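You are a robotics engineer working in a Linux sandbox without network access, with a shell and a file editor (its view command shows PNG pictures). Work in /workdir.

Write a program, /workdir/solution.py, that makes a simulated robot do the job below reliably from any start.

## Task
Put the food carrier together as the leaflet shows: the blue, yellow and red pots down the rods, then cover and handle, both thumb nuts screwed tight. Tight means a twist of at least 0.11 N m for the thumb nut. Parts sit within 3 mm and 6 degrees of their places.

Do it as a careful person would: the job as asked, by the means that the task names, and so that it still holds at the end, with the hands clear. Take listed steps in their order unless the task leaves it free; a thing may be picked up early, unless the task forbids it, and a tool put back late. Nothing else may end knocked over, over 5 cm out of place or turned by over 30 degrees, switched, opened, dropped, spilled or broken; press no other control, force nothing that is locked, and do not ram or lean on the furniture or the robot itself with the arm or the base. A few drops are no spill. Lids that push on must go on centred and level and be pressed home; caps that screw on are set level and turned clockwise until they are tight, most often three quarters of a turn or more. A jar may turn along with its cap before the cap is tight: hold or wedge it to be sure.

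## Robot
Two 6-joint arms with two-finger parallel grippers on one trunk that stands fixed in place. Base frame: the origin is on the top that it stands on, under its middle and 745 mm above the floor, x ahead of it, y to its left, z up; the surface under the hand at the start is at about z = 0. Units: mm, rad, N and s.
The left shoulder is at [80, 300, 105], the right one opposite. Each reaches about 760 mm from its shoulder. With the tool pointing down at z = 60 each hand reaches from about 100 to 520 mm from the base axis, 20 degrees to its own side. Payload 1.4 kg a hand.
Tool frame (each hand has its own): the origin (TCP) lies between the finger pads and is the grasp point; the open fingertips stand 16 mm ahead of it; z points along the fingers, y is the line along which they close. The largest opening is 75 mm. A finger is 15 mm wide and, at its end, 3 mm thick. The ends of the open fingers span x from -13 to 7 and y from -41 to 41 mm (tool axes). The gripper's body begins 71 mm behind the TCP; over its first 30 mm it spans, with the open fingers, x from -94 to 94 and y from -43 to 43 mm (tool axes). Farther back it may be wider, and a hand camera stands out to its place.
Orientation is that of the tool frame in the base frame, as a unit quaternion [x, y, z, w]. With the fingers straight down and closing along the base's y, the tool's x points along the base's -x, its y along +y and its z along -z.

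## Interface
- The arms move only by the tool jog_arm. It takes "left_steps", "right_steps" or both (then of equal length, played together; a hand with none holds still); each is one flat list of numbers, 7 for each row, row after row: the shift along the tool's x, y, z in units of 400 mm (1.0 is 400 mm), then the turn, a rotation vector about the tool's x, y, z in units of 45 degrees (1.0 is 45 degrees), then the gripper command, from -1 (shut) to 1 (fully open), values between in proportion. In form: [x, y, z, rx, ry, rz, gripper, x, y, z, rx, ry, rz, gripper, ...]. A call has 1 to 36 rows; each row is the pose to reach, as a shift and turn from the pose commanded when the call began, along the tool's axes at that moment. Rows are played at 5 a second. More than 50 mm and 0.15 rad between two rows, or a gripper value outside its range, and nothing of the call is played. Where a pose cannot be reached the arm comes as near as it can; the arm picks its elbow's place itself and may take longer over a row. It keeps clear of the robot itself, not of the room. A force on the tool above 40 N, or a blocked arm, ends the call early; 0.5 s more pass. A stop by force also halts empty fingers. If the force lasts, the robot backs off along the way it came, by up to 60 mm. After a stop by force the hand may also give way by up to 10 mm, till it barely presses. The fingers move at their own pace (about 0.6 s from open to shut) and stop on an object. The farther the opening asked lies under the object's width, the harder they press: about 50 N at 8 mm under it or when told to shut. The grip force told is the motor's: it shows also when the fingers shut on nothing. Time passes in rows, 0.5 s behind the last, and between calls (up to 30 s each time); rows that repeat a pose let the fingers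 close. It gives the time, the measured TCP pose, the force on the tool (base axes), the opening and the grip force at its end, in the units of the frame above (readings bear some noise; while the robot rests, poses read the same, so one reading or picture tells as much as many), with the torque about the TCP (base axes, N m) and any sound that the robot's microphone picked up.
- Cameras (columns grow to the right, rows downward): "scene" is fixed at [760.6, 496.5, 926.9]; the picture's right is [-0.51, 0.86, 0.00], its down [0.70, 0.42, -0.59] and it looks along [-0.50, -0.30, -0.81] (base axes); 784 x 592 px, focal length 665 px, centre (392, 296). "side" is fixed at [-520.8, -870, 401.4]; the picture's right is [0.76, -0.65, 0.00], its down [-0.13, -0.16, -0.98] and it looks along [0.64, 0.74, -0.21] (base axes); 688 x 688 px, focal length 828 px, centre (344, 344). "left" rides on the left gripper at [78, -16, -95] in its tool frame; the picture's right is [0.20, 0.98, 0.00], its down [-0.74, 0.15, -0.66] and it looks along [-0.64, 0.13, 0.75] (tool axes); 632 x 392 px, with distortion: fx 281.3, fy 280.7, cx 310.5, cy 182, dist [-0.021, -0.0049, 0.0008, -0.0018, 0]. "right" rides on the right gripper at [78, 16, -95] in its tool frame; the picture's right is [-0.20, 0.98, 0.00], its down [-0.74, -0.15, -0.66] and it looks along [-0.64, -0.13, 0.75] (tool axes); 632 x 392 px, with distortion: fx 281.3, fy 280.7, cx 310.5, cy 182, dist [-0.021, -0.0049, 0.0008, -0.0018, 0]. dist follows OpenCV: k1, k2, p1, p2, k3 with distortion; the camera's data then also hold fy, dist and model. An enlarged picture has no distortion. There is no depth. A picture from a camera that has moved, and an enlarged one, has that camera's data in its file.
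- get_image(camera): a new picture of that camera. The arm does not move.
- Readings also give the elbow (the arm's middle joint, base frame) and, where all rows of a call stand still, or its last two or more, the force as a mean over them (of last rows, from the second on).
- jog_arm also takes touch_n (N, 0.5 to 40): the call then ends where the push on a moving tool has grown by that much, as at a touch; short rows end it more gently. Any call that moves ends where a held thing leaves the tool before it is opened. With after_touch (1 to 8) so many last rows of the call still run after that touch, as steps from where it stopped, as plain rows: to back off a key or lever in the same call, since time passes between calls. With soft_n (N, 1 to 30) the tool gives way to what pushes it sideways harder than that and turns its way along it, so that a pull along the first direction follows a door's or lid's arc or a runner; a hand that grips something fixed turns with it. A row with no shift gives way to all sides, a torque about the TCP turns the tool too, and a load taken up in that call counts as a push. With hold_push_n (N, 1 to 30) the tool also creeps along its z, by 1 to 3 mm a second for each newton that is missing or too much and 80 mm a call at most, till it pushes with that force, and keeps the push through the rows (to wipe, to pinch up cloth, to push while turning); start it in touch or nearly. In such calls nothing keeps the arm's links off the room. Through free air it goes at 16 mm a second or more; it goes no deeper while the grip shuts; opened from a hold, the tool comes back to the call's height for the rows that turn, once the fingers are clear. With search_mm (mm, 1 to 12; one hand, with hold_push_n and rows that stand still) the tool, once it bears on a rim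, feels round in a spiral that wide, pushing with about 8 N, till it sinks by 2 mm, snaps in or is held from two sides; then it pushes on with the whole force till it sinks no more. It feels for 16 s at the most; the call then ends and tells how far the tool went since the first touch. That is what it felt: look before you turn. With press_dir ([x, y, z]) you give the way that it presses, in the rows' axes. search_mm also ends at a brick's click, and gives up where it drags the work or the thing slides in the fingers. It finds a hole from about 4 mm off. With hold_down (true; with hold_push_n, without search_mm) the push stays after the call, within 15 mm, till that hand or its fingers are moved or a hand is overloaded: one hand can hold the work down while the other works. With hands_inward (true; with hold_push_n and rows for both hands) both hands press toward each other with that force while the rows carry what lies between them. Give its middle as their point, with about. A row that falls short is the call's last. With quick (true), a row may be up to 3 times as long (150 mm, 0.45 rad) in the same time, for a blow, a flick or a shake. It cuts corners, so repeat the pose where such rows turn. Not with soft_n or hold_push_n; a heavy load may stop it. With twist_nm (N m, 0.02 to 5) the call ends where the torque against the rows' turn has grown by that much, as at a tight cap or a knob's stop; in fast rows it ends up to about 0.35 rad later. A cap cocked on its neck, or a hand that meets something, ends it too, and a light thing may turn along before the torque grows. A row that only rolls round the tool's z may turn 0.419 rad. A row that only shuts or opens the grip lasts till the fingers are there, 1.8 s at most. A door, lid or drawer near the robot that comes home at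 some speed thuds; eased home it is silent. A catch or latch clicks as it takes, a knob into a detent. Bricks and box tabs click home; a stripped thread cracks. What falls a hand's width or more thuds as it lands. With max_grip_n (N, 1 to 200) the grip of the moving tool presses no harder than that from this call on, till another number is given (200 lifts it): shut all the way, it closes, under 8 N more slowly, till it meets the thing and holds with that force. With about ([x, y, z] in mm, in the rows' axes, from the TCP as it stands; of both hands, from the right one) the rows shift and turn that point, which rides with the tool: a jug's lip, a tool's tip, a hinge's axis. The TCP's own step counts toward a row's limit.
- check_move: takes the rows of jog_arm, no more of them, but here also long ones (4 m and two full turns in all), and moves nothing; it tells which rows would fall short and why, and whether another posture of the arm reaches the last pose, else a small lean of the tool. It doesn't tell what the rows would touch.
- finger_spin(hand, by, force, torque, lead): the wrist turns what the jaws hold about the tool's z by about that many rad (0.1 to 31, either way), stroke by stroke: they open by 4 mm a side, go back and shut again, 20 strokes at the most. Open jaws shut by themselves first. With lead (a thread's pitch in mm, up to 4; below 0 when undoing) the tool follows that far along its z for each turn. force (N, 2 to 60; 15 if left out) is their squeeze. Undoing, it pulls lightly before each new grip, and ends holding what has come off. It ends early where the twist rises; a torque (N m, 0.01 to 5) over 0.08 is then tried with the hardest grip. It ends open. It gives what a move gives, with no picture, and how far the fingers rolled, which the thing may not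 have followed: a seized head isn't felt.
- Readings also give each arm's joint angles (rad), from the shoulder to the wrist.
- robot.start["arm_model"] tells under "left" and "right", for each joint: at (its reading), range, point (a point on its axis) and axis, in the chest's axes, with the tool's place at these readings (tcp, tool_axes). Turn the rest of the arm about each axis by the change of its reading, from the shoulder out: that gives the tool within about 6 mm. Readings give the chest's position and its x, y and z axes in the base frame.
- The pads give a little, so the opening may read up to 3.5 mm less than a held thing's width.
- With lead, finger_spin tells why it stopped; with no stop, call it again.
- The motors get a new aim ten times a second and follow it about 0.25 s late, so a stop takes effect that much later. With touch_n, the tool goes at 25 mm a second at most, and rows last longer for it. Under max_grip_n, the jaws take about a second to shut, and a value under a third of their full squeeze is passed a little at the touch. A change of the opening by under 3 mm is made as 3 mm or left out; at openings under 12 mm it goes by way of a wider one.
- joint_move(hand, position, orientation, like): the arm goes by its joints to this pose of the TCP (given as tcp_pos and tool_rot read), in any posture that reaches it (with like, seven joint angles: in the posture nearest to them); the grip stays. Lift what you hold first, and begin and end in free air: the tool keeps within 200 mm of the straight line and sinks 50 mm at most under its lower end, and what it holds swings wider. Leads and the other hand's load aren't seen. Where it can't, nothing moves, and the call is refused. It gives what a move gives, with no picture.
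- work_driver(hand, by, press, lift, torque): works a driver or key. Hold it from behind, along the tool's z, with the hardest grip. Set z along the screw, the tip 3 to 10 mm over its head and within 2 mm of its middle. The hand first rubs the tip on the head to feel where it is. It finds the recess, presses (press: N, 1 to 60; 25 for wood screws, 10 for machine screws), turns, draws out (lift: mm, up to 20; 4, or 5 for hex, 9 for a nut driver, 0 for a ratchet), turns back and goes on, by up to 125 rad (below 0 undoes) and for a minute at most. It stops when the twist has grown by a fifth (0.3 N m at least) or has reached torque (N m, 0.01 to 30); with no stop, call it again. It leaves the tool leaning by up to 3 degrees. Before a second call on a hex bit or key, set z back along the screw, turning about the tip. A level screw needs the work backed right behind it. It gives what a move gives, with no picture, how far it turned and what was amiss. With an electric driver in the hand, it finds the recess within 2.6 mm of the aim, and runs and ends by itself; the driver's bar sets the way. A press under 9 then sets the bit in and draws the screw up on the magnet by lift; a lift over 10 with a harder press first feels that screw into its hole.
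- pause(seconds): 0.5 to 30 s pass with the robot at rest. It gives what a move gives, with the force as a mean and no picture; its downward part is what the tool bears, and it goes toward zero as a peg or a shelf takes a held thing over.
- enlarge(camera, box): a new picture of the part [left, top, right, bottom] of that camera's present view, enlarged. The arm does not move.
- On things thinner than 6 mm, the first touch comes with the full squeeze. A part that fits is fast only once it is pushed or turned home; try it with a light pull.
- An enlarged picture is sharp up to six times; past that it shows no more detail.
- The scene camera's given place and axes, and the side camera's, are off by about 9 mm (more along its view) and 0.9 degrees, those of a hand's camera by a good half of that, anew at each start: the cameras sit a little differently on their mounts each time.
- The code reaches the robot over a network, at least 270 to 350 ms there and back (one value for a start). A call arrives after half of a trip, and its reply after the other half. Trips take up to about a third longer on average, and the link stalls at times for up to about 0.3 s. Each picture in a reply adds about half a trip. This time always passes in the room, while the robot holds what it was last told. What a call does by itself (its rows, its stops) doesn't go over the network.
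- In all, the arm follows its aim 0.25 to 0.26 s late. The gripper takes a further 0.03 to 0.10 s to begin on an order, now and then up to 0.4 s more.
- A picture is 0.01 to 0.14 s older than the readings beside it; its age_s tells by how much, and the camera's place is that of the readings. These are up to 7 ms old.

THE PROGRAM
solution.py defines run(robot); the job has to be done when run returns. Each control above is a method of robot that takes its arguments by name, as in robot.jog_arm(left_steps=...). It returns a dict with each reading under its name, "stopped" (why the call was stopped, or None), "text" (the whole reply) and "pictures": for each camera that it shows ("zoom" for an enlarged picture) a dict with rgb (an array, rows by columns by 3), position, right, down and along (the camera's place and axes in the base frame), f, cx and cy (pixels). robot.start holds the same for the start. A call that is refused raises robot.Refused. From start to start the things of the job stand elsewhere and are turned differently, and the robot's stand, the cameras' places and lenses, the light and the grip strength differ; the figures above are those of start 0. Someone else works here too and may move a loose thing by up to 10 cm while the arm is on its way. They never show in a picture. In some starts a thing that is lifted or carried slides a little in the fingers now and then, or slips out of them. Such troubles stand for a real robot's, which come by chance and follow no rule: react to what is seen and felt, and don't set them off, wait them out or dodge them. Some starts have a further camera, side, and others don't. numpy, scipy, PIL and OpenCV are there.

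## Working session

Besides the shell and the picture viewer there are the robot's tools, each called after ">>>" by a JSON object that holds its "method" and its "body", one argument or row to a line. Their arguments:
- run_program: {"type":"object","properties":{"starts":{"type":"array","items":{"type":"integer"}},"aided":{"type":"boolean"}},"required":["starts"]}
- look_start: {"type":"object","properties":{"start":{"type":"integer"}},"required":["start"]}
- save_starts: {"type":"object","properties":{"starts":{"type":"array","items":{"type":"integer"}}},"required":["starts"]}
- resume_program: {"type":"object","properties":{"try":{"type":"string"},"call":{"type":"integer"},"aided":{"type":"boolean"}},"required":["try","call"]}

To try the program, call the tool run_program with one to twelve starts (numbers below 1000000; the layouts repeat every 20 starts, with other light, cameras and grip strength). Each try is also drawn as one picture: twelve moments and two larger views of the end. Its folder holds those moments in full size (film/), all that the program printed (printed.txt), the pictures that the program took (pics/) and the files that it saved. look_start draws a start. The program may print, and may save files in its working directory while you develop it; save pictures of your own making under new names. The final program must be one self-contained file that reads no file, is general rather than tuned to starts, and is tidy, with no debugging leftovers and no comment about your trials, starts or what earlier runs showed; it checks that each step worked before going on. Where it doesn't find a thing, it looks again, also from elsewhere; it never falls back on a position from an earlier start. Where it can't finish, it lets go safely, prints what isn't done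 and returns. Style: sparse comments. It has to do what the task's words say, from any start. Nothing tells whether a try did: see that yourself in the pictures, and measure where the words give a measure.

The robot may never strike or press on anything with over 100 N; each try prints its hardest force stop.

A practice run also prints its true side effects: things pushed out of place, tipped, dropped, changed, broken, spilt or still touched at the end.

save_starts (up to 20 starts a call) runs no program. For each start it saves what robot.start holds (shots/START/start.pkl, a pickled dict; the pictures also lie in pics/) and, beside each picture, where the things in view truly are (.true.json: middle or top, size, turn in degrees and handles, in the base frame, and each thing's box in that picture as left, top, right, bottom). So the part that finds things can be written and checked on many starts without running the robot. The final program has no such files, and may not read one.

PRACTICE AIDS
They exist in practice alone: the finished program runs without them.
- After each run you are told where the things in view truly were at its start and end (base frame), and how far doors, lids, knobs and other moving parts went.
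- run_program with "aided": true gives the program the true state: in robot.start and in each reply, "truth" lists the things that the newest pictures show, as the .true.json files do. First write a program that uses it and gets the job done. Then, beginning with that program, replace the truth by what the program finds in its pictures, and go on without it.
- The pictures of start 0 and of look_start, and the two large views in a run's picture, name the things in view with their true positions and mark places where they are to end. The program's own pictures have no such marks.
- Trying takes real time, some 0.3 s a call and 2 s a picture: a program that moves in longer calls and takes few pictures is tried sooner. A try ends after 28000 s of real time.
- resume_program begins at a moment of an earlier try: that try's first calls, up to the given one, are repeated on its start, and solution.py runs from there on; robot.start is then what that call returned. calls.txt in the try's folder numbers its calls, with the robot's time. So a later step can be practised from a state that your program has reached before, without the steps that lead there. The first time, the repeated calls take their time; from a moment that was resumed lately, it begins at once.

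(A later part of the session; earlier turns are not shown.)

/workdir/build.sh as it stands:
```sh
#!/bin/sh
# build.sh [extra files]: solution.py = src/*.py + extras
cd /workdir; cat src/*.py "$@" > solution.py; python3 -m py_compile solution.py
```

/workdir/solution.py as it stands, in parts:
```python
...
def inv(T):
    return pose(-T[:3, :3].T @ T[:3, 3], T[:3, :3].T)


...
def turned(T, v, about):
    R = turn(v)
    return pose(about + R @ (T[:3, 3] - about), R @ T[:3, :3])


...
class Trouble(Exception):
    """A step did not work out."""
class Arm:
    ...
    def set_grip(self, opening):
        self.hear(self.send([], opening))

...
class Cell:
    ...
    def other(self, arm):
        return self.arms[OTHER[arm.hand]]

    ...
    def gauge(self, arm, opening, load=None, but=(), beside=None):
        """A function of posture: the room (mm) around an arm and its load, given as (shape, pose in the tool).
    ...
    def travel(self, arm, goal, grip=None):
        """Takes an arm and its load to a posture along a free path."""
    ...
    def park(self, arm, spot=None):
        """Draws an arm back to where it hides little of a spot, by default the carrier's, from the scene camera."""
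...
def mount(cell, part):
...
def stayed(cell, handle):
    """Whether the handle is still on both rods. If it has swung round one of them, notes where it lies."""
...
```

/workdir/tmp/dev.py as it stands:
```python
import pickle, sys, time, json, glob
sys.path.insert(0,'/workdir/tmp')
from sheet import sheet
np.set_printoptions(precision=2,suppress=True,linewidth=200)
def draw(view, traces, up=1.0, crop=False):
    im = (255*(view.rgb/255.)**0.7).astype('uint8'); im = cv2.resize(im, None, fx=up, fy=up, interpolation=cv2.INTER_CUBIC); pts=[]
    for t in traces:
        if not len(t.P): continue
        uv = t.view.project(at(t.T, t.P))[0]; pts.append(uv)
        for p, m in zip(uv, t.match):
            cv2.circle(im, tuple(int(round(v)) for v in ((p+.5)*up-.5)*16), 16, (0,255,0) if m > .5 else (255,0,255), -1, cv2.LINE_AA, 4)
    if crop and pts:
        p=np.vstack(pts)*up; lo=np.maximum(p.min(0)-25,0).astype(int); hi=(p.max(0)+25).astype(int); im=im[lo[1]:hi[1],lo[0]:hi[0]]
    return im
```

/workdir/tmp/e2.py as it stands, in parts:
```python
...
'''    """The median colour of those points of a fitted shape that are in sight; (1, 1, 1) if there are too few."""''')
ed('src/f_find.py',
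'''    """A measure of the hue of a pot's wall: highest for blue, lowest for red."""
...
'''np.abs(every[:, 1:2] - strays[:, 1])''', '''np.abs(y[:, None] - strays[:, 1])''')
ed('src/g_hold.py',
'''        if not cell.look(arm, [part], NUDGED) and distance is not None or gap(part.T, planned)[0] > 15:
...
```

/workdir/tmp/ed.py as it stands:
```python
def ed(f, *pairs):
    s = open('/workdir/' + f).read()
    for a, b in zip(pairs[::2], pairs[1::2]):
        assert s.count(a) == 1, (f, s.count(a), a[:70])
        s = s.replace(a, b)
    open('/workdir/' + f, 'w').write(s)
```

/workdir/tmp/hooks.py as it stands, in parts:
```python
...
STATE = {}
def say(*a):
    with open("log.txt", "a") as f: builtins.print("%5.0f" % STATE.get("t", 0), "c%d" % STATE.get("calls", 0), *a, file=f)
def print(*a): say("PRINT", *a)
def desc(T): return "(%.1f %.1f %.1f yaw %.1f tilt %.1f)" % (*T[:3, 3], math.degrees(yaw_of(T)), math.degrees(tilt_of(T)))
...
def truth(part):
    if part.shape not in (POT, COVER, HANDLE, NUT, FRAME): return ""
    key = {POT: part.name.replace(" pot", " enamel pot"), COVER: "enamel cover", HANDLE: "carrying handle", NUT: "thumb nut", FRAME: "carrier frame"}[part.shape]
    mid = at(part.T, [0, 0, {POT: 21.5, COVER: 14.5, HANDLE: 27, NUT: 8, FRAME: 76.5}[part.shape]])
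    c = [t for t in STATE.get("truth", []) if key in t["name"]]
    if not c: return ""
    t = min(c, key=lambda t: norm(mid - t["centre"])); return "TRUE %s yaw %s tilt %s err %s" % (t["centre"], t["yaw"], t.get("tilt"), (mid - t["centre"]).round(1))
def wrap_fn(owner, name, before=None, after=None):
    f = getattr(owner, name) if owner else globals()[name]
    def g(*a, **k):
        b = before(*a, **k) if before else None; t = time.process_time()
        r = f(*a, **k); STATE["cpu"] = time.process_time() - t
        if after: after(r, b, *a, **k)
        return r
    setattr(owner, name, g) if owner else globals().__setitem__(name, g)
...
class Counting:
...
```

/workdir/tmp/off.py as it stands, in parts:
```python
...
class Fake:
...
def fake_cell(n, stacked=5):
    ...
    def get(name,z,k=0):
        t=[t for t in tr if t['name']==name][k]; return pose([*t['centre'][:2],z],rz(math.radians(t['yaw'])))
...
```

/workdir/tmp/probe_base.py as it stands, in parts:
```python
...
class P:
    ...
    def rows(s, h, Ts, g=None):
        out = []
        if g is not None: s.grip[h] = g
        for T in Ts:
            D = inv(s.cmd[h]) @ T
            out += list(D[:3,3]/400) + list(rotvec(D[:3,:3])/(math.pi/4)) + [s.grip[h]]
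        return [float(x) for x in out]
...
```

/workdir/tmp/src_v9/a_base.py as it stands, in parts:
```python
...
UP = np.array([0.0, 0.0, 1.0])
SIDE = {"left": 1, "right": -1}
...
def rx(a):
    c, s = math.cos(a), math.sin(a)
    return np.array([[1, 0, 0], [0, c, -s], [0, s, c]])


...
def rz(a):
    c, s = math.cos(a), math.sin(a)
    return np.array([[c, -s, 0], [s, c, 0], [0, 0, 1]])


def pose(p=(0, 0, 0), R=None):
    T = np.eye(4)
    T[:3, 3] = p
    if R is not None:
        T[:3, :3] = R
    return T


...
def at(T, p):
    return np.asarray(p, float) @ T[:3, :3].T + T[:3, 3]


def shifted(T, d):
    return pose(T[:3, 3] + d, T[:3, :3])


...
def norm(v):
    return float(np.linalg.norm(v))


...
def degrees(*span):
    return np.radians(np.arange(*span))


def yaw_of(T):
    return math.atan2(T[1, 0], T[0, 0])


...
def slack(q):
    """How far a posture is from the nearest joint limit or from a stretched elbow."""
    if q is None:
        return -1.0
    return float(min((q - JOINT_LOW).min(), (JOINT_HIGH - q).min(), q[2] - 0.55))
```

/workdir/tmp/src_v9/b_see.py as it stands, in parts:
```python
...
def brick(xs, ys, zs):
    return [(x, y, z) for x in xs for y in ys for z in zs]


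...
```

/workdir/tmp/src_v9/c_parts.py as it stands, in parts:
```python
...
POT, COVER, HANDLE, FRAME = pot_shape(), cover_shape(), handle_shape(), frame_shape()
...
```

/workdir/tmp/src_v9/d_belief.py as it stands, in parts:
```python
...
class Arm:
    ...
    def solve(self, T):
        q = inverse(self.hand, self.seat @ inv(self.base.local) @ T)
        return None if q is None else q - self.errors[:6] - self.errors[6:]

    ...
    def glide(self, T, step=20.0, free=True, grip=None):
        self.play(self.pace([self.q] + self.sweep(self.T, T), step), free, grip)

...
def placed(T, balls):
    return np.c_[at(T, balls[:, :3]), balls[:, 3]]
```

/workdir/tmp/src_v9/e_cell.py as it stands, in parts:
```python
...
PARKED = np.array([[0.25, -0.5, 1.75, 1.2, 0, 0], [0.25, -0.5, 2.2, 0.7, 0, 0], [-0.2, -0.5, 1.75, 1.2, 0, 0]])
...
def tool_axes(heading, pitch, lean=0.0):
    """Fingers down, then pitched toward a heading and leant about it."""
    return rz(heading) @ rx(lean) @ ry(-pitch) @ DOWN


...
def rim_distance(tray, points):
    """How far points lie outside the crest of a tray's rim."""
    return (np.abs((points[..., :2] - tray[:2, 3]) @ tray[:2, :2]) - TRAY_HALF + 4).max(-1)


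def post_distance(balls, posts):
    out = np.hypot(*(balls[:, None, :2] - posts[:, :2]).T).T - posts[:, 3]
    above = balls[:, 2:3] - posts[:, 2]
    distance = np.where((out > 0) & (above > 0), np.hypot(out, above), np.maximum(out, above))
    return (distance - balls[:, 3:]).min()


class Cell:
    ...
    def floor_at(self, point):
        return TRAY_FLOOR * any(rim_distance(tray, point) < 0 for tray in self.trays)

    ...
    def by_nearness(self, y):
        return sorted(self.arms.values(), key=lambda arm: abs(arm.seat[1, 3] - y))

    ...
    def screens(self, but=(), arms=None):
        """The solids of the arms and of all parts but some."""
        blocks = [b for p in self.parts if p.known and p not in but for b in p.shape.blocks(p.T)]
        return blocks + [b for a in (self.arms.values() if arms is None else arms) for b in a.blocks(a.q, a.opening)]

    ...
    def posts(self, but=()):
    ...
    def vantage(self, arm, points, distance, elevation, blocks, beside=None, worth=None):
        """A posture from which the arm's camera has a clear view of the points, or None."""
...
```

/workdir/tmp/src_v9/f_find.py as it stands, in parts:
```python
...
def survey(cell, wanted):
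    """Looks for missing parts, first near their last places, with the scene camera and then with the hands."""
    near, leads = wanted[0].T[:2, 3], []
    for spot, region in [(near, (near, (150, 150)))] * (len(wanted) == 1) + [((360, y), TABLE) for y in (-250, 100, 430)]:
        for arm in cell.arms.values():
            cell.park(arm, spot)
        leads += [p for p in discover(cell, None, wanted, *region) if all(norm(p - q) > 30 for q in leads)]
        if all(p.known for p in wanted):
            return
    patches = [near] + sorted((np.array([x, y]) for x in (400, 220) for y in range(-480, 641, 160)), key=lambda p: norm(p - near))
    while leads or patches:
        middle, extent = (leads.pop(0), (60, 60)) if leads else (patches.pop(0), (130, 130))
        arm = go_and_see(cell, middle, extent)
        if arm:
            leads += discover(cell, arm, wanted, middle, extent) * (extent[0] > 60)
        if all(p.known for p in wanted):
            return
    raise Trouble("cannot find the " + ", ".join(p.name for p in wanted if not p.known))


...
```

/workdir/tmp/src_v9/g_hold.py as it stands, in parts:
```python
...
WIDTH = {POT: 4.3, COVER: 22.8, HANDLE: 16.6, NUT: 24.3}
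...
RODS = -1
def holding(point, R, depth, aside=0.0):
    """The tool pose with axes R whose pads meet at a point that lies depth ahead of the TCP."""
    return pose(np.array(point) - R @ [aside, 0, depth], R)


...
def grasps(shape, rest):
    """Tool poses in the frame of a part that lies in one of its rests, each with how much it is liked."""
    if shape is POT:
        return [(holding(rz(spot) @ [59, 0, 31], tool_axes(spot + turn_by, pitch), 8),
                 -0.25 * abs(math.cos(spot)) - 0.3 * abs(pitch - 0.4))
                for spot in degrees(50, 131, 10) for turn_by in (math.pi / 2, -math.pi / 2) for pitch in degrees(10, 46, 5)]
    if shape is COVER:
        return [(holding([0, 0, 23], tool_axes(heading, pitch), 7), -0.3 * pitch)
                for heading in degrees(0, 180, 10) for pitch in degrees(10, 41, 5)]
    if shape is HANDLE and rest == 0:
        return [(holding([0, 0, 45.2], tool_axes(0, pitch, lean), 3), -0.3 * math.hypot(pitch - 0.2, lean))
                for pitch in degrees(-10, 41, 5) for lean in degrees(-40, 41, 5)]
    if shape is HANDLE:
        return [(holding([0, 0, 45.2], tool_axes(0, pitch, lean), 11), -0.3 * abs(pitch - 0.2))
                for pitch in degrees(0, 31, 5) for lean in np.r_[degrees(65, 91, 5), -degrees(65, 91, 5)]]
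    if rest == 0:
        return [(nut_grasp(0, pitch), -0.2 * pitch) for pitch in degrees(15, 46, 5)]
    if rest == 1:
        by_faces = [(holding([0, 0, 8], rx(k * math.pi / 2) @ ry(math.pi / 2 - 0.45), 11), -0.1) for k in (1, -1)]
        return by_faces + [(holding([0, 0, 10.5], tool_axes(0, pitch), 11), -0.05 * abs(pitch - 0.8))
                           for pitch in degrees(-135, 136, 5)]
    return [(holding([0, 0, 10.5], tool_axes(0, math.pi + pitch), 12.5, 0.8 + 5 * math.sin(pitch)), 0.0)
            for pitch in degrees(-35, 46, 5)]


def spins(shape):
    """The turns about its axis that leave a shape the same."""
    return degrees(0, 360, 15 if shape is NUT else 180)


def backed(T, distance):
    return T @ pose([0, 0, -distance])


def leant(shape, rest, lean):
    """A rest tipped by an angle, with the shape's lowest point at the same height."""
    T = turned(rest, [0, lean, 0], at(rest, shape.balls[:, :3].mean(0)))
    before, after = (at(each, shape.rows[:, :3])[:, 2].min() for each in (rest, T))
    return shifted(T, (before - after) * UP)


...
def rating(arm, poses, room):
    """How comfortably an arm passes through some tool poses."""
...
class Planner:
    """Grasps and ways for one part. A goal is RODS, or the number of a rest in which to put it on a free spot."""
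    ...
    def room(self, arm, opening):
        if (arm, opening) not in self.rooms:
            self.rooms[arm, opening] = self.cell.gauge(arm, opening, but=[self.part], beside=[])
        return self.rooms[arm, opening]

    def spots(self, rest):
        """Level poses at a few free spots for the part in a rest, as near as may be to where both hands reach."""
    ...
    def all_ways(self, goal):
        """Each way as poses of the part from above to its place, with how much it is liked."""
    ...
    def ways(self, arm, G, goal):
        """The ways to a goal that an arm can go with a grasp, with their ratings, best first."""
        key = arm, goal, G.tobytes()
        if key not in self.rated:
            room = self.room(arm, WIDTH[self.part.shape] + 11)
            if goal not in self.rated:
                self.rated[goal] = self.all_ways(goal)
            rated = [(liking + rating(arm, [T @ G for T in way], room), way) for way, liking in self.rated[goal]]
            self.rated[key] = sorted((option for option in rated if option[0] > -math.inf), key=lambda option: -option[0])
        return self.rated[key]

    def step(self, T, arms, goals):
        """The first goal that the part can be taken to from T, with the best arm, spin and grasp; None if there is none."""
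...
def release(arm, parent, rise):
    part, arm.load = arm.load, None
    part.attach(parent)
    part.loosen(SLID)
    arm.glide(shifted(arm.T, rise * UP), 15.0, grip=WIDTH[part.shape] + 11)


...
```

```bash
cd /workdir && python3 - <<'E'
import sys; sys.path.insert(0,'tmp')
from ed import ed
ed('src/g_hold.py',
'''def leant(shape, rest, lean):''',
'''def way_out(T, rise):
    """Where a hand goes after letting go: up, or back if that would lift the part with the lower finger."""
    return backed(T, 35) if abs(T[2, 1]) > 0.25 else shifted(T, rise * UP)


def leant(shape, rest, lean):''',
'''            rated = [(liking + rating(arm, [T @ G for T in way], room), way) for way, liking in self.rated[goal]]
''',
'''            rated = [(liking + rating(arm, [*(way @ G), way_out(way[-1] @ G, 0)], room), way) for way, liking in self.rated[goal]]
''',
'''    arm.glide(shifted(arm.T, rise * UP), 15.0, grip=WIDTH[part.shape] + 11)
''',
'''    arm.glide(way_out(arm.T, rise), 15.0, grip=WIDTH[part.shape] + 11)
''')
ed('src/f_find.py',
'''    patches = [near] + sorted((np.array([x, y]) for x in (400, 220) for y in range(-480, 641, 160)), key=lambda p: norm(p - near))
''',
'''    grid = [np.array([x, y]) for x in (400, 220, 580) for y in range(-480, 641, 160)]
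    patches = [near] + sorted(grid, key=lambda p: (p[0] > cell.far_edge, norm(p - near)))
''')
E
diff -r src tmp/src_v9
cat > tmp/t_out.py <<'E'
exec(open('/workdir/tmp/off.py').read())
import time
rng=np.random.default_rng(int(__import__('sys').argv[1]))
new=way_out
def old(T,rise): return shifted(T,rise*UP)
for n in rng.choice(20,5,replace=False):
    try: cell=fake_cell(n,4)
    except FileNotFoundError: continue
    h=cell.handle
    for a in cell.arms.values(): a.q=PARKED[0]*[SIDE[a.hand],1,1,1,1,1]
    for case in range(4):
        if case:
            while True:
                p=np.array([rng.uniform(230,450),rng.uniform(-250,520),0])
                if norm(p[:2]-cell.frame.T[:2,3])>170 and all(norm(p[:2]-u.T[:2,3])>90 for u in cell.nuts): break
            h.local=pose(p+cell.floor_at(p)*UP,rz(rng.uniform(0,6.28)))@HANDLE.rests[1][0]; h.fallen=True
        out=[]
        for f in (old,new):
            way_out=f; t=time.time()
            pl=Planner(cell,h); s=pl.step(h.T,cell.arms.values(),range(RODS,2))
            if s:
                T=pl.ways(s[1],s[3],s[0])[0][1][-1]@s[3]
                out.append("goal %d %s lean %.0f %.1fs"%(s[0],s[1].hand,math.degrees(math.asin(abs(T[2,1]))),time.time()-t))
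            else: out.append("none")
        print(n,case,h.T[:2,3].round(),"%.0f"%math.degrees(yaw_of(h.T)),"carrier %.0f"%math.degrees(yaw_of(cell.frame.T)),out,flush=True)
E
nproc; for k in 1 2 3 4; do OMP_NUM_THREADS=1 timeout 280 python3 tmp/t_out.py $k > tmp/t_out_$k.txt 2>&1 & done; wait; cat tmp/t_out_?.txt
```

```text
diff -r src/f_find.py tmp/src_v9/f_find.py
112,113c112
<     grid = [np.array([x, y]) for x in (400, 220, 580) for y in range(-480, 641, 160)]
<     patches = [near] + sorted(grid, key=lambda p: (p[0] > cell.far_edge, norm(p - near)))
---
>     patches = [near] + sorted((np.array([x, y]) for x in (400, 220) for y in range(-480, 641, 160)), key=lambda p: norm(p - near))
diff -r src/g_hold.py tmp/src_v9/g_hold.py
56,60d55
< def way_out(T, rise):
<     """Where a hand goes after letting go: up, or back if that would lift the part with the lower finger."""
<     return backed(T, 35) if abs(T[2, 1]) > 0.25 else shifted(T, rise * UP)
< 
< 
131c126
<             rated = [(liking + rating(arm, [*(way @ G), way_out(way[-1] @ G, 0)], room), way) for way, liking in self.rated[goal]]
---
>             rated = [(liking + rating(arm, [T @ G for T in way], room), way) for way, liking in self.rated[goal]]
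195c190
<     arm.glide(way_out(arm.T, rise), 15.0, grip=WIDTH[part.shape] + 11)
---
>     arm.glide(shifted(arm.T, rise * UP), 15.0, grip=WIDTH[part.shape] + 11)
2
8 0 [455. 462.] -90 carrier -88 ['goal -1 left lean 0 0.4s', 'goal -1 left lean 0 0.4s']
8 1 [309. 365.] 147 carrier -88 ['goal -1 left lean 80 0.1s', 'goal -1 left lean 80 0.1s']
8 2 [ 378. -228.] -89 carrier -88 ['goal -1 right lean 90 0.2s', 'goal -1 right lean 90 0.2s']
8 3 [ 314. -169.] 145 carrier -88 ['goal -1 right lean 90 0.2s', 'goal -1 right lean 90 0.2s']
0 0 [442. 475.] -90 carrier 127 ['goal -1 left lean 0 0.5s', 'goal -1 left lean 0 0.5s']
0 1 [343. 531.] -14 carrier 127 ['goal 1 left lean 0 2.0s', 'goal 1 left lean 0 2.1s']
0 2 [ 296. -100.] -11 carrier 127 ['goal -1 right lean 90 0.1s', 'goal -1 right lean 80 0.1s']
0 3 [ 362. -180.] -136 carrier 127 ['goal -1 right lean 90 0.3s', 'goal -1 right lean 75 0.2s']
13 0 [455. 462.] -90 carrier -81 ['goal -1 left lean 5 0.5s', 'goal -1 left lean 5 0.5s']
13 1 [289. 370.] -177 carrier -81 ['goal -1 left lean 70 0.1s', 'goal -1 left lean 70 0.1s']
13 2 [321. 346.] 53 carrier -81 ['none', 'none']
13 3 [269. 426.] -50 carrier -81 ['none', 'none']
18 0 [455. 462.] -90 carrier -73 ['goal -1 left lean 0 0.4s', 'goal -1 left lean 0 0.4s']
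18 1 [ 312. -261.] -128 carrier -73 ['goal -1 right lean 90 0.1s', 'goal -1 right lean 90 0.1s']
18 2 [362. 388.] 101 carrier -73 ['goal -1 left lean 85 0.1s', 'goal -1 left lean 85 0.1s']
18 3 [385. 508.] 54 carrier -73 ['goal 0 left lean 80 1.2s', 'goal 0 left lean 80 1.1s']
7 0 [442. 495.] -91 carrier -85 ['goal -1 left lean 5 0.4s', 'goal -1 left lean 5 0.4s']
7 1 [323. 415.] 152 carrier -85 ['goal 0 left lean 80 1.0s', 'goal 0 left lean 80 1.0s']
7 2 [ 384. -244.] -118 carrier -85 ['goal -1 right lean 90 0.1s', 'goal -1 right lean 90 0.1s']
7 3 [450. 407.] -41 carrier -85 ['goal 0 left lean 80 0.8s', 'goal 0 left lean 80 0.8s']
5 0 [442. 465.] -92 carrier 9 ['goal -1 left lean 10 0.4s', 'goal -1 left lean 10 0.3s']
5 1 [265. -53.] -123 carrier 9 ['goal -1 right lean 85 0.2s', 'goal -1 right lean 85 0.3s']
5 2 [ 343. -159.] 156 carrier 9 ['goal -1 right lean 90 0.2s', 'goal -1 right lean 90 0.2s']
5 3 [394. 484.] -114 carrier 9 ['goal 0 left lean 80 1.1s', 'goal 0 left lean 80 1.0s']
1 0 [443. 535.] -88 carrier -72 ['goal -1 left lean 0 0.4s', 'goal -1 left lean 0 0.4s']
1 1 [ 294. -121.] 124 carrier -72 ['goal -1 right lean 90 0.2s', 'goal -1 right lean 90 0.2s']
1 2 [369. 440.] -81 carrier -72 ['goal -1 left lean 75 0.1s', 'goal -1 left lean 75 0.2s']
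1 3 [295. 435.] 169 carrier -72 ['goal -1 left lean 75 0.1s', 'goal -1 left lean 75 0.1s']
13 0 [455. 462.] -90 carrier -81 ['goal -1 left lean 5 0.5s', 'goal -1 left lean 5 0.5s']
13 1 [271. -74.] -42 carrier -81 ['goal -1 right lean 90 0.2s', 'goal -1 right lean 90 0.2s']
13 2 [401. 387.] -128 carrier -81 ['goal -1 left lean 70 0.1s', 'goal -1 left lean 70 0.1s']
13 3 [350. 389.] 158 carrier -81 ['goal 0 left lean 80 1.1s', 'goal 0 left lean 80 0.9s']
4 0 [455. 512.] -90 carrier -116 ['goal -1 left lean 25 0.4s', 'goal -1 left lean 25 0.4s']
4 1 [329. -62.] 36 carrier -116 ['goal -1 right lean 90 0.2s', 'goal -1 right lean 90 0.2s']
4 2 [231. 265.] 164 carrier -116 ['goal 0 left lean 75 0.8s', 'goal 0 left lean 70 0.8s']
4 3 [410. 373.] 139 carrier -116 ['goal 0 left lean 75 0.8s', 'goal 0 left lean 80 0.8s']
8 0 [455. 462.] -90 carrier -88 ['goal -1 left lean 0 0.4s', 'goal -1 left lean 0 0.4s']
8 1 [ 249. -106.] 65 carrier -88 ['goal -1 right lean 90 0.1s', 'goal -1 right lean 90 0.1s']
8 2 [ 359. -136.] 7 carrier -88 ['goal -1 right lean 90 0.1s', 'goal -1 right lean 90 0.2s']
8 3 [448. 304.] -153 carrier -88 ['goal -1 left lean 80 0.1s', 'goal -1 left lean 80 0.2s']
3 0 [455. 462.] -90 carrier 80 ['goal -1 left lean 25 0.5s', 'goal -1 left lean 25 0.4s']
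3 1 [247. 336.] 41 carrier 80 ['goal 0 left lean 70 0.5s', 'goal 0 left lean 70 0.8s']
3 2 [366. 481.] 102 carrier 80 ['goal 1 left lean 0 1.4s', 'goal 1 left lean 0 1.3s']
3 3 [ 299. -222.] -10 carrier 80 ['goal -1 right lean 90 0.1s', 'goal -1 right lean 90 0.1s']
12 0 [455. 462.] -90 carrier -96 ['goal -1 left lean 25 0.5s', 'goal -1 left lean 25 0.4s']
12 1 [313.  13.] -39 carrier -96 ['goal -1 right lean 90 0.4s', 'goal -1 right lean 90 0.4s']
12 2 [396. -22.] -93 carrier -96 ['goal -1 right lean 90 0.3s', 'goal -1 right lean 90 0.3s']
12 3 [413. -69.] -61 carrier -96 ['goal -1 right lean 90 0.3s', 'goal -1 right lean 85 0.3s']
1 0 [443. 535.] -88 carrier -72 ['goal -1 left lean 0 0.4s', 'goal -1 left lean 0 0.3s']
1 1 [381. 448.] 37 carrier -72 ['goal 0 left lean 80 0.8s', 'goal 0 left lean 75 1.0s']
1 2 [ 361. -146.] -109 carrier -72 ['goal -1 right lean 90 0.2s', 'goal -1 right lean 90 0.2s']
1 3 [268. 417.] 99 carrier -72 ['goal -1 left lean 75 0.1s', 'goal -1 left lean 75 0.1s']
4 0 [455. 512.] -90 carrier -116 ['goal -1 left lean 25 0.4s', 'goal -1 left lean 25 0.4s']
4 1 [297. 325.] -89 carrier -116 ['none', 'none']
4 2 [329. 467.] 74 carrier -116 ['goal 0 left lean 80 0.9s', 'goal 0 left lean 80 0.9s']
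4 3 [390. 503.] -77 carrier -116 ['goal 0 left lean 75 0.9s', 'goal 0 left lean 75 1.0s']
19 0 [455. 462.] -90 carrier 74 ['goal -1 left lean 25 0.4s', 'goal -1 left lean 25 0.4s']
19 1 [ 286. -175.] 70 carrier 74 ['goal -1 right lean 90 0.1s', 'goal -1 right lean 90 0.1s']
19 2 [258. 430.] 46 carrier 74 ['goal 0 left lean 80 0.6s', 'goal 0 left lean 80 0.4s']
19 3 [443. 486.] -105 carrier 74 ['goal 0 left lean 80 0.6s', 'goal 0 left lean 80 0.5s']
16 0 [455. 462.] -90 carrier -74 ['goal -1 left lean 0 0.3s', 'goal -1 left lean 0 0.4s']
16 1 [289. 380.] 63 carrier -74 ['goal 0 left lean 70 0.9s', 'goal 1 left lean 0 1.8s']
16 2 [327. 384.] -6 carrier -74 ['goal 0 left lean 70 0.8s', 'goal 1 left lean 0 2.7s']
16 3 [323. 520.] -26 carrier -74 ['goal 0 left lean 70 1.0s', 'goal 1 left lean 0 1.8s']
15 0 [445. 437.] -92 carrier 109 ['goal -1 left lean 0 0.5s', 'goal -1 left lean 0 0.5s']
15 1 [295. 211.] -106 carrier 109 ['goal -1 right lean 90 0.1s', 'none']
15 2 [417. 281.] 48 carrier 109 ['goal 0 left lean 85 0.3s', 'goal 1 left lean 0 1.2s']
15 3 [318. 472.] 126 carrier 109 ['goal -1 left lean 90 0.1s', 'goal -1 left lean 90 0.1s']
11 0 [455. 462.] -90 carrier 112 ['goal -1 left lean 0 0.4s', 'goal -1 left lean 0 0.4s']
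11 1 [384. 450.] -151 carrier 112 ['goal 0 left lean 75 0.5s', 'goal 0 left lean 75 0.6s']
11 2 [287. 439.] 177 carrier 112 ['goal -1 left lean 80 0.1s', 'goal -1 left lean 80 0.1s']
11 3 [274. -53.] -14 carrier 112 ['goal -1 right lean 90 0.1s', 'goal -1 right lean 90 0.1s']
9 0 [455. 412.] -90 carrier 125 ['goal -1 left lean 5 0.4s', 'goal -1 left lean 5 0.3s']
9 1 [355. 508.] -35 carrier 125 ['goal -1 left lean 80 0.1s', 'goal 0 left lean 75 0.4s']
9 2 [330. 448.] -30 carrier 125 ['goal 0 left lean 75 0.3s', 'goal 0 left lean 75 0.2s']
9 3 [ 308. -183.] -77 carrier 125 ['goal -1 right lean 90 0.0s', 'goal 0 left lean 80 0.3s']
18 0 [455. 462.] -90 carrier -73 ['goal -1 left lean 0 0.2s', 'goal -1 left lean 0 0.2s']
18 1 [368. -94.] -178 carrier -73 ['none', 'none']
18 2 [250. 262.] -170 carrier -73 ['goal -1 left lean 85 0.0s', 'goal -1 left lean 85 0.0s']
18 3 [ 339. -197.] 81 carrier -73 ['goal -1 right lean 90 0.1s', 'goal -1 right lean 90 0.1s']
```

```bash
cd /workdir && cat > tmp/t_out2.py <<'E'
exec(open('/workdir/tmp/off.py').read())
import time
rng=np.random.default_rng(int(__import__('sys').argv[1]))
g0=grasps
def wide(shape,rest):
    if shape is HANDLE and rest==1:
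        return [(holding([0, 0, 45.2], tool_axes(0, pitch, k*lean), 11), -0.3 * abs(pitch - 0.2) - 0.3*max(abs(lean-1.35)-0.22,0))
                for pitch in degrees(-10, 41, 5) for lean in degrees(55, 111, 5) for k in (1,-1)]
    return g0(shape,rest)
cnt={}
for n in rng.choice(20,8,replace=False):
    cell=fake_cell(n,4); h=cell.handle
    for a in cell.arms.values(): a.q=PARKED[0]*[SIDE[a.hand],1,1,1,1,1]
    for case in range(7):
        while True:
            p=np.array([rng.uniform(230,480),rng.uniform(-250,520),0])
            h.local=pose(p+cell.floor_at(p)*UP,rz(rng.uniform(0,6.28)))@HANDLE.rests[1][0]; h.fallen=True
            P=at(h.T,HANDLE.rows[:,:3])
            if post_distance(placed(h.T,HANDLE.balls)*[1,1,0,0.6],cell.posts([h]))>0 and all(np.abs(rim_distance(t,P)).min()>4 and np.ptp(np.sign(rim_distance(t,P)))==0 for t in cell.trays): break
        out=[]
        for f in (g0,wide):
            grasps=f; t=time.time()
            pl=Planner(cell,h); s=pl.step(h.T,cell.arms.values(),range(RODS,2))
            out.append((s[0] if s else None, round(time.time()-t,1)))
        key=out[0][0],out[1][0]; cnt[key]=cnt.get(key,0)+1
        if None in key: print(n,h.T[:2,3].round(),"%.0f"%math.degrees(yaw_of(h.T)),"carrier",cell.frame.T[:2,3],"dist %.0f"%norm(at(h.T,[0,0,45])[:2]-cell.frame.T[:2,3]),out,flush=True)
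print(cnt)
E
for k in 1 2; do OMP_NUM_THREADS=1 timeout 500 python3 tmp/t_out2.py $k > tmp/t_out_$k.txt 2>&1 & done; wait; cat tmp/t_out_[12].txt
```

```text
6 [459. 254.] -180 carrier [367.  98.] dist 221 [(None, 0.1), (None, 0.2)]
6 [223. 132.] 77 carrier [367.  98.] dist 103 [(None, 0.1), (-1, 0.3)]
18 [280. 492.] -89 carrier [376. 121.] dist 396 [(None, 0.0), (None, 0.8)]
18 [271. 216.] -138 carrier [376. 121.] dist 187 [(None, 0.0), (1, 1.1)]
2 [352. 463.] -127 carrier [389. 120.] dist 377 [(None, 0.9), (None, 1.0)]
2 [302. 426.] -175 carrier [389. 120.] dist 362 [(None, 0.9), (0, 0.6)]
11 [311. 488.] 146 carrier [396. 168.] dist 362 [(None, 0.5), (-1, 0.2)]
11 [344.  43.] 126 carrier [396. 168.] dist 100 [(None, 0.5), (-1, 0.2)]
{(-1, -1): 37, (0, 0): 7, (None, None): 3, (None, -1): 3, (1, 0): 2, (1, 1): 2, (None, 1): 1, (None, 0): 1}
3 [376.  21.] 161 carrier [400. 175.] dist 111 [(None, 0.5), (1, 1.0)]
3 [252. 166.] 104 carrier [400. 175.] dist 104 [(None, 0.1), (-1, 0.2)]
10 [269.  68.] 106 carrier [390.  73.] dist 78 [(None, 0.1), (None, 0.2)]
10 [358. 245.] 177 carrier [390.  73.] dist 219 [(None, 0.1), (None, 0.2)]
14 [272.  70.] 96 carrier [392. 142.] dist 101 [(None, 0.7), (-1, 0.2)]
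14 [268.  93.] 80 carrier [392. 142.] dist 98 [(None, 0.7), (-1, 0.2)]
7 [375. 493.] -157 carrier [376. 119.] dist 416 [(None, 0.7), (None, 0.9)]
7 [426. 285.] 30 carrier [376. 119.] dist 146 [(None, 0.1), (1, 0.9)]
1 [475. 253.] -27 carrier [389. 165.] dist 82 [(None, 0.1), (None, 0.1)]
{(0, 0): 19, (-1, -1): 23, (0, -1): 5, (None, 1): 2, (None, -1): 3, (None, None): 4}
```

```bash
cd /workdir && python3 - <<'E'
import sys; sys.path.insert(0,'tmp')
from ed import ed
ed('src/g_hold.py',
'''        return [(holding([0, 0, 45.2], tool_axes(0, pitch, lean), 11), -0.3 * abs(pitch - 0.2))
                for pitch in degrees(0, 31, 5) for lean in np.r_[degrees(65, 91, 5), -degrees(65, 91, 5)]]
''',
'''        return [(holding([0, 0, 45.2], tool_axes(0, pitch, k * lean), 11), -0.3 * math.hypot(pitch - 0.2, lean - 1.4))
                for pitch in degrees(-10, 41, 5) for lean in degrees(60, 111, 5) for k in (1, -1)]
''')
E
cat > tmp/t_out3.py <<'E'
exec(open('/workdir/tmp/off.py').read())
for n,xy,yaw in ((2,(352,463),-127),(7,(375,493),-157),(18,(280,492),-89)):
    cell=fake_cell(n,4); h=cell.handle
    for a in cell.arms.values(): a.q=PARKED[0]*[SIDE[a.hand],1,1,1,1,1]
    h.local=pose([*xy,5],rz(math.radians(yaw))); h.local[:3,:3]=h.local[:3,:3]@rx(math.pi/2); h.local[2,3]=16.4; h.fallen=True
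    pl=Planner(cell,h); arm=cell.arms['left']
    print(n,pl.step(h.T,cell.arms.values(),range(RODS,2)) is not None,[ (s[0][:2,3],len(s)) for s in pl.spots(HANDLE.rests[1][0])])
    picks=[]
    for spin,(G,l) in itertools.product(spins(HANDLE),grasps(HANDLE,1)):
        tool=h.T@pose(R=rz(spin))@G
        if tool[2,2]<-0.5 and rating(arm,(shifted(tool,60*UP),backed(tool,60),tool),pl.room(arm,36.0))>-9: picks.append(G)
    print(len(picks),[len(pl.ways(arm,G,1)) for G in picks][:20])
    if picks:
        G=picks[len(picks)//2]; room=pl.room(arm,27.6)
        for way,l in pl.all_ways(1)[::6]:
            qs=[arm.solve(T@G) for T in way]
            print('  ',way[1][:3,3],["%.2f %.2f %.1f"%(slack(q),q[2],room(q)) if q is not None else None for q in qs])
E
python3 tmp/t_out3.py
```

```text
2 False [(array([200.,  40.]), 10), (array([220., 120.]), 15), (array([ 320., -160.]), 12), (array([260., 200.]), 12)]
49 [0, 0, 0, 0, 0, 0, 0, 0, 0, 0, 0, 0, 0, 0, 0, 0, 0, 0, 0, 0]
   [200.   67.   11.4] ['-1.57 1.35 -234.4', '-1.57 1.05 -284.4']
   [206.99  13.92  11.4 ] ['-1.31 1.78 -234.2', '-1.36 1.53 -284.2']
   [200.91 139.09  11.4 ] ['-1.28 1.53 -233.2', '-1.34 1.27 -283.2']
   [200.91 100.91  11.4 ] ['-1.03 1.70 -231.5', '-1.09 1.45 -281.5']
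   [243.38 133.5   11.4 ] ['-1.37 1.88 -231.9', '-1.43 1.63 -282.0']
   [ 343.38 -173.5    16.4 ] [None, None]
   [ 326.99 -133.92   16.4 ] [None, None]
   [233.92 206.99  11.4 ] ['-1.19 1.60 -232.8', '-1.24 1.35 -282.7']
   [286.08 193.01  11.4 ] ['-1.12 2.01 -232.5', '-1.19 1.77 -282.5']
7 False [(array([220.,  40.]), 10), (array([240., 120.]), 8), (array([ 300., -180.]), 10), (array([260., 200.]), 10)]
26 [0, 0, 0, 0, 0, 0, 0, 0, 0, 0, 0, 0, 0, 0, 0, 0, 0, 0, 0, 0]
   [206.5   63.38  11.4 ] ['-1.52 1.53 -233.2', '-1.57 1.27 -283.2']
   [243.38  53.5   11.4 ] ['-1.57 1.82 -226.3', '-1.53 1.58 -276.3']
   [213.  120.   11.4] ['-1.17 1.56 -230.1', '-1.22 1.30 -280.0']
   [ 273.92 -173.01   16.4 ] [None, None]
   [ 327.  -180.    16.4] [None, None]
   [240.91 219.09  11.4 ] ['-1.24 1.89 -232.3', '-1.30 1.65 -282.3']
   [283.38 186.5   11.4 ] ['-1.03 1.79 -232.0', '-1.08 1.55 -282.0']
18 False [(array([260.,  40.]), 8), (array([200., 100.]), 20), (array([240., 180.]), 12), (array([ 300., -200.]), 10)]
10 [0, 0, 0, 0, 0, 0, 0, 0, 0, 0]
   [233.92  46.99  11.4 ] ['-1.50 1.61 -230.4', '-1.55 1.36 -280.4']
   [279.09  59.09  11.4 ] ['-1.48 1.46 -229.3', '-1.42 1.19 -279.3']
   [173.92 106.99  11.4 ] ['-1.16 1.89 -230.5', '-1.22 1.65 -280.5']
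   [193.01  73.92  11.4 ] ['-1.04 1.68 -227.1', '-1.09 1.43 -277.1']
   [226.08 106.99  11.4 ] ['-1.35 1.72 -230.6', '-1.41 1.47 -280.6']
   [220.91 199.09  11.4 ] ['-1.23 2.01 -227.4', '-1.30 1.77 -277.4']
   [259.09 160.91  11.4 ] ['-1.02 1.73 -227.8', '-1.07 1.48 -277.8']
   [ 273.92 -206.99   16.4 ] [None, None]
   [ 323.38 -186.5    16.4 ] [None, None]
```

```bash
cd /workdir && python3 - <<'E'
import sys; sys.path.insert(0,'tmp')
from ed import ed
ed('src/g_hold.py',
'''        return [(holding([0, 0, 45.2], tool_axes(0, pitch, k * lean), 11), -0.3 * math.hypot(pitch - 0.2, lean - 1.4))
                for pitch in degrees(-10, 41, 5) for lean in degrees(60, 111, 5) for k in (1, -1)]
''',
'''        return [(holding([0, 0, 45.2], tool_axes(heading, pitch, k * lean), 11), -0.3 * math.hypot(pitch - 0.2, lean - 1.4))
                for heading, k in ((0, -1), (math.pi, 1)) for pitch in degrees(-10, 41, 5) for lean in degrees(60, 111, 5)]
''')
E
sed -i 's/for f in (g0,wide):/for f in (wide,g0):/' tmp/t_out2.py
for k in 1 2; do OMP_NUM_THREADS=1 timeout 500 python3 tmp/t_out2.py $k > tmp/t_out_$k.txt 2>&1 & done; wait; cat tmp/t_out_[12].txt
cat > tmp/t_far.py <<'E'
exec(open('/workdir/tmp/off.py').read())
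cell=fake_cell(3,4); h=cell.handle
for a in cell.arms.values(): a.q=PARKED[0]*[SIDE[a.hand],1,1,1,1,1]
h.known=False; h.fallen=True
for y in range(-480,641,160):
    middle=np.array([580,y]); extent=(130,130)
    points = at(pose([*middle, 20]), 0.7 * np.array(brick(*[(-e, 0, e) for e in extent], (0, 20))))
    arm=cell.by_nearness(y)[0]
    q=cell.vantage(arm, points, 300, 1.0, cell.screens((), []), beside=[])
    print(y, None if q is None else arm.tool(q)[:3,3])
h.known=True
for yaw in (-142,38):
    h.local=pose([600,-165,0],rz(math.radians(yaw)))@HANDLE.rests[1][0]
    s=Planner(cell,h).step(h.T,cell.arms.values(),range(RODS,2)); print(yaw, s and (s[0],s[1].hand))
E
python3 tmp/t_far.py
```

```text
6 [459. 254.] -180 carrier [367.  98.] dist 221 [(None, 0.2), (None, 0.1)]
18 [280. 492.] -89 carrier [376. 121.] dist 396 [(None, 0.8), (1, 1.0)]
2 [352. 463.] -127 carrier [389. 120.] dist 377 [(None, 1.0), (1, 1.3)]
{(-1, -1): 40, (0, 0): 10, (None, None): 1, (1, 1): 3, (None, 1): 2}
10 [269.  68.] 106 carrier [390.  73.] dist 78 [(None, 0.2), (None, 0.2)]
10 [358. 245.] 177 carrier [390.  73.] dist 219 [(None, 0.1), (None, 0.1)]
7 [375. 493.] -157 carrier [376. 119.] dist 416 [(None, 0.9), (1, 1.2)]
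1 [475. 253.] -27 carrier [389. 165.] dist 82 [(None, 0.2), (None, 0.1)]
{(0, 0): 19, (-1, -1): 31, (1, 1): 2, (None, None): 3, (None, 1): 1}
-480 [ 460.27 -438.36  175.11]
-320 [ 423.42 -319.64  173.3 ]
-160 [ 452.73 -196.12  173.08]
0 [402.76  67.52 213.29]
160 [461.83 314.76 207.78]
320 [441.47 346.35 204.37]
480 [445.35 398.27 180.33]
640 [427.11 482.55 157.46]
-142 (0, 'right')
38 (-1, 'right')
```

```bash
cd /workdir && cat > tmp/sab2.py <<'E'


# ======== test: the handle is dropped on its side once (unless it is held leaning); stops after the handle
_thread = thread
def thread(cell, arm, part):
    if part is cell.handle and not STATE.get("done"):
        STATE["done"] = True
        key = int(abs(cell.robot.start["left_tcp_pos"][0] * 10 + cell.robot.start["right_tcp_pos"][1] * 10))
        if abs(arm.T[2, 1]) < 0.3:
            if key % 2:
                G = inv(part.local); ways = Planner(cell, part).ways(arm, G, 0)
                if ways:
                    cell.park(cell.other(arm))
                    cell.travel(arm, arm.solve(ways[key % min(len(ways), 9)][1][0] @ G))
                    arm.glide(shifted(arm.T, -20 * UP), 10.0)
            for a in np.array([0.8, -0.8, 0.65, -0.65, 0.5, -0.5]) * (1 if key % 4 < 2 else -1):
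                T = turned(arm.T, a * part.T[:3, 0], arm.T[:3, 3])
                if slack(arm.solve(T)) > 0.05 and cell.gauge(arm, arm.opening, but=[part])(arm.solve(T)) > 8:
                    arm.glide(T, 12.0); say("SABOTAGE drop", a, desc(part.T)); break
            arm.set_grip(50.0)
            arm.glide(backed(arm.T, 30), 12.0)
            raise Trouble("sabotage")
    return _thread(cell, arm, part)
wrap_fn(None, "release", lambda arm, parent, rise: say("LEAN %.0f" % math.degrees(math.asin(abs(arm.T[2, 1]))), arm.load.name, "rods" if parent else "table"))
def top_off(cell):
    mount(cell, cell.handle)
    say("STAYED", stayed(cell, cell.handle), truth(cell.handle))
def screw_down(cell):
    for nut in cell.nuts: nut.stops.append(0.0)
_call = Counting.__getattr__
def limited(self, name):
    if STATE["calls"] > 640: raise RuntimeError("test too long")
    return _call(self, name)
Counting.__getattr__ = limited
E
rm -rf tmp/src_v10; cp -r src tmp/src_v10; ./build.sh tmp/hooks.py tmp/sab2.py; python3 -c "
exec(open('solution.py').read()); print('ok')"; cat log.txt 2>/dev/null | tail -1; rm -f log.txt
```

```text
    0 c0 PRINT ok
```

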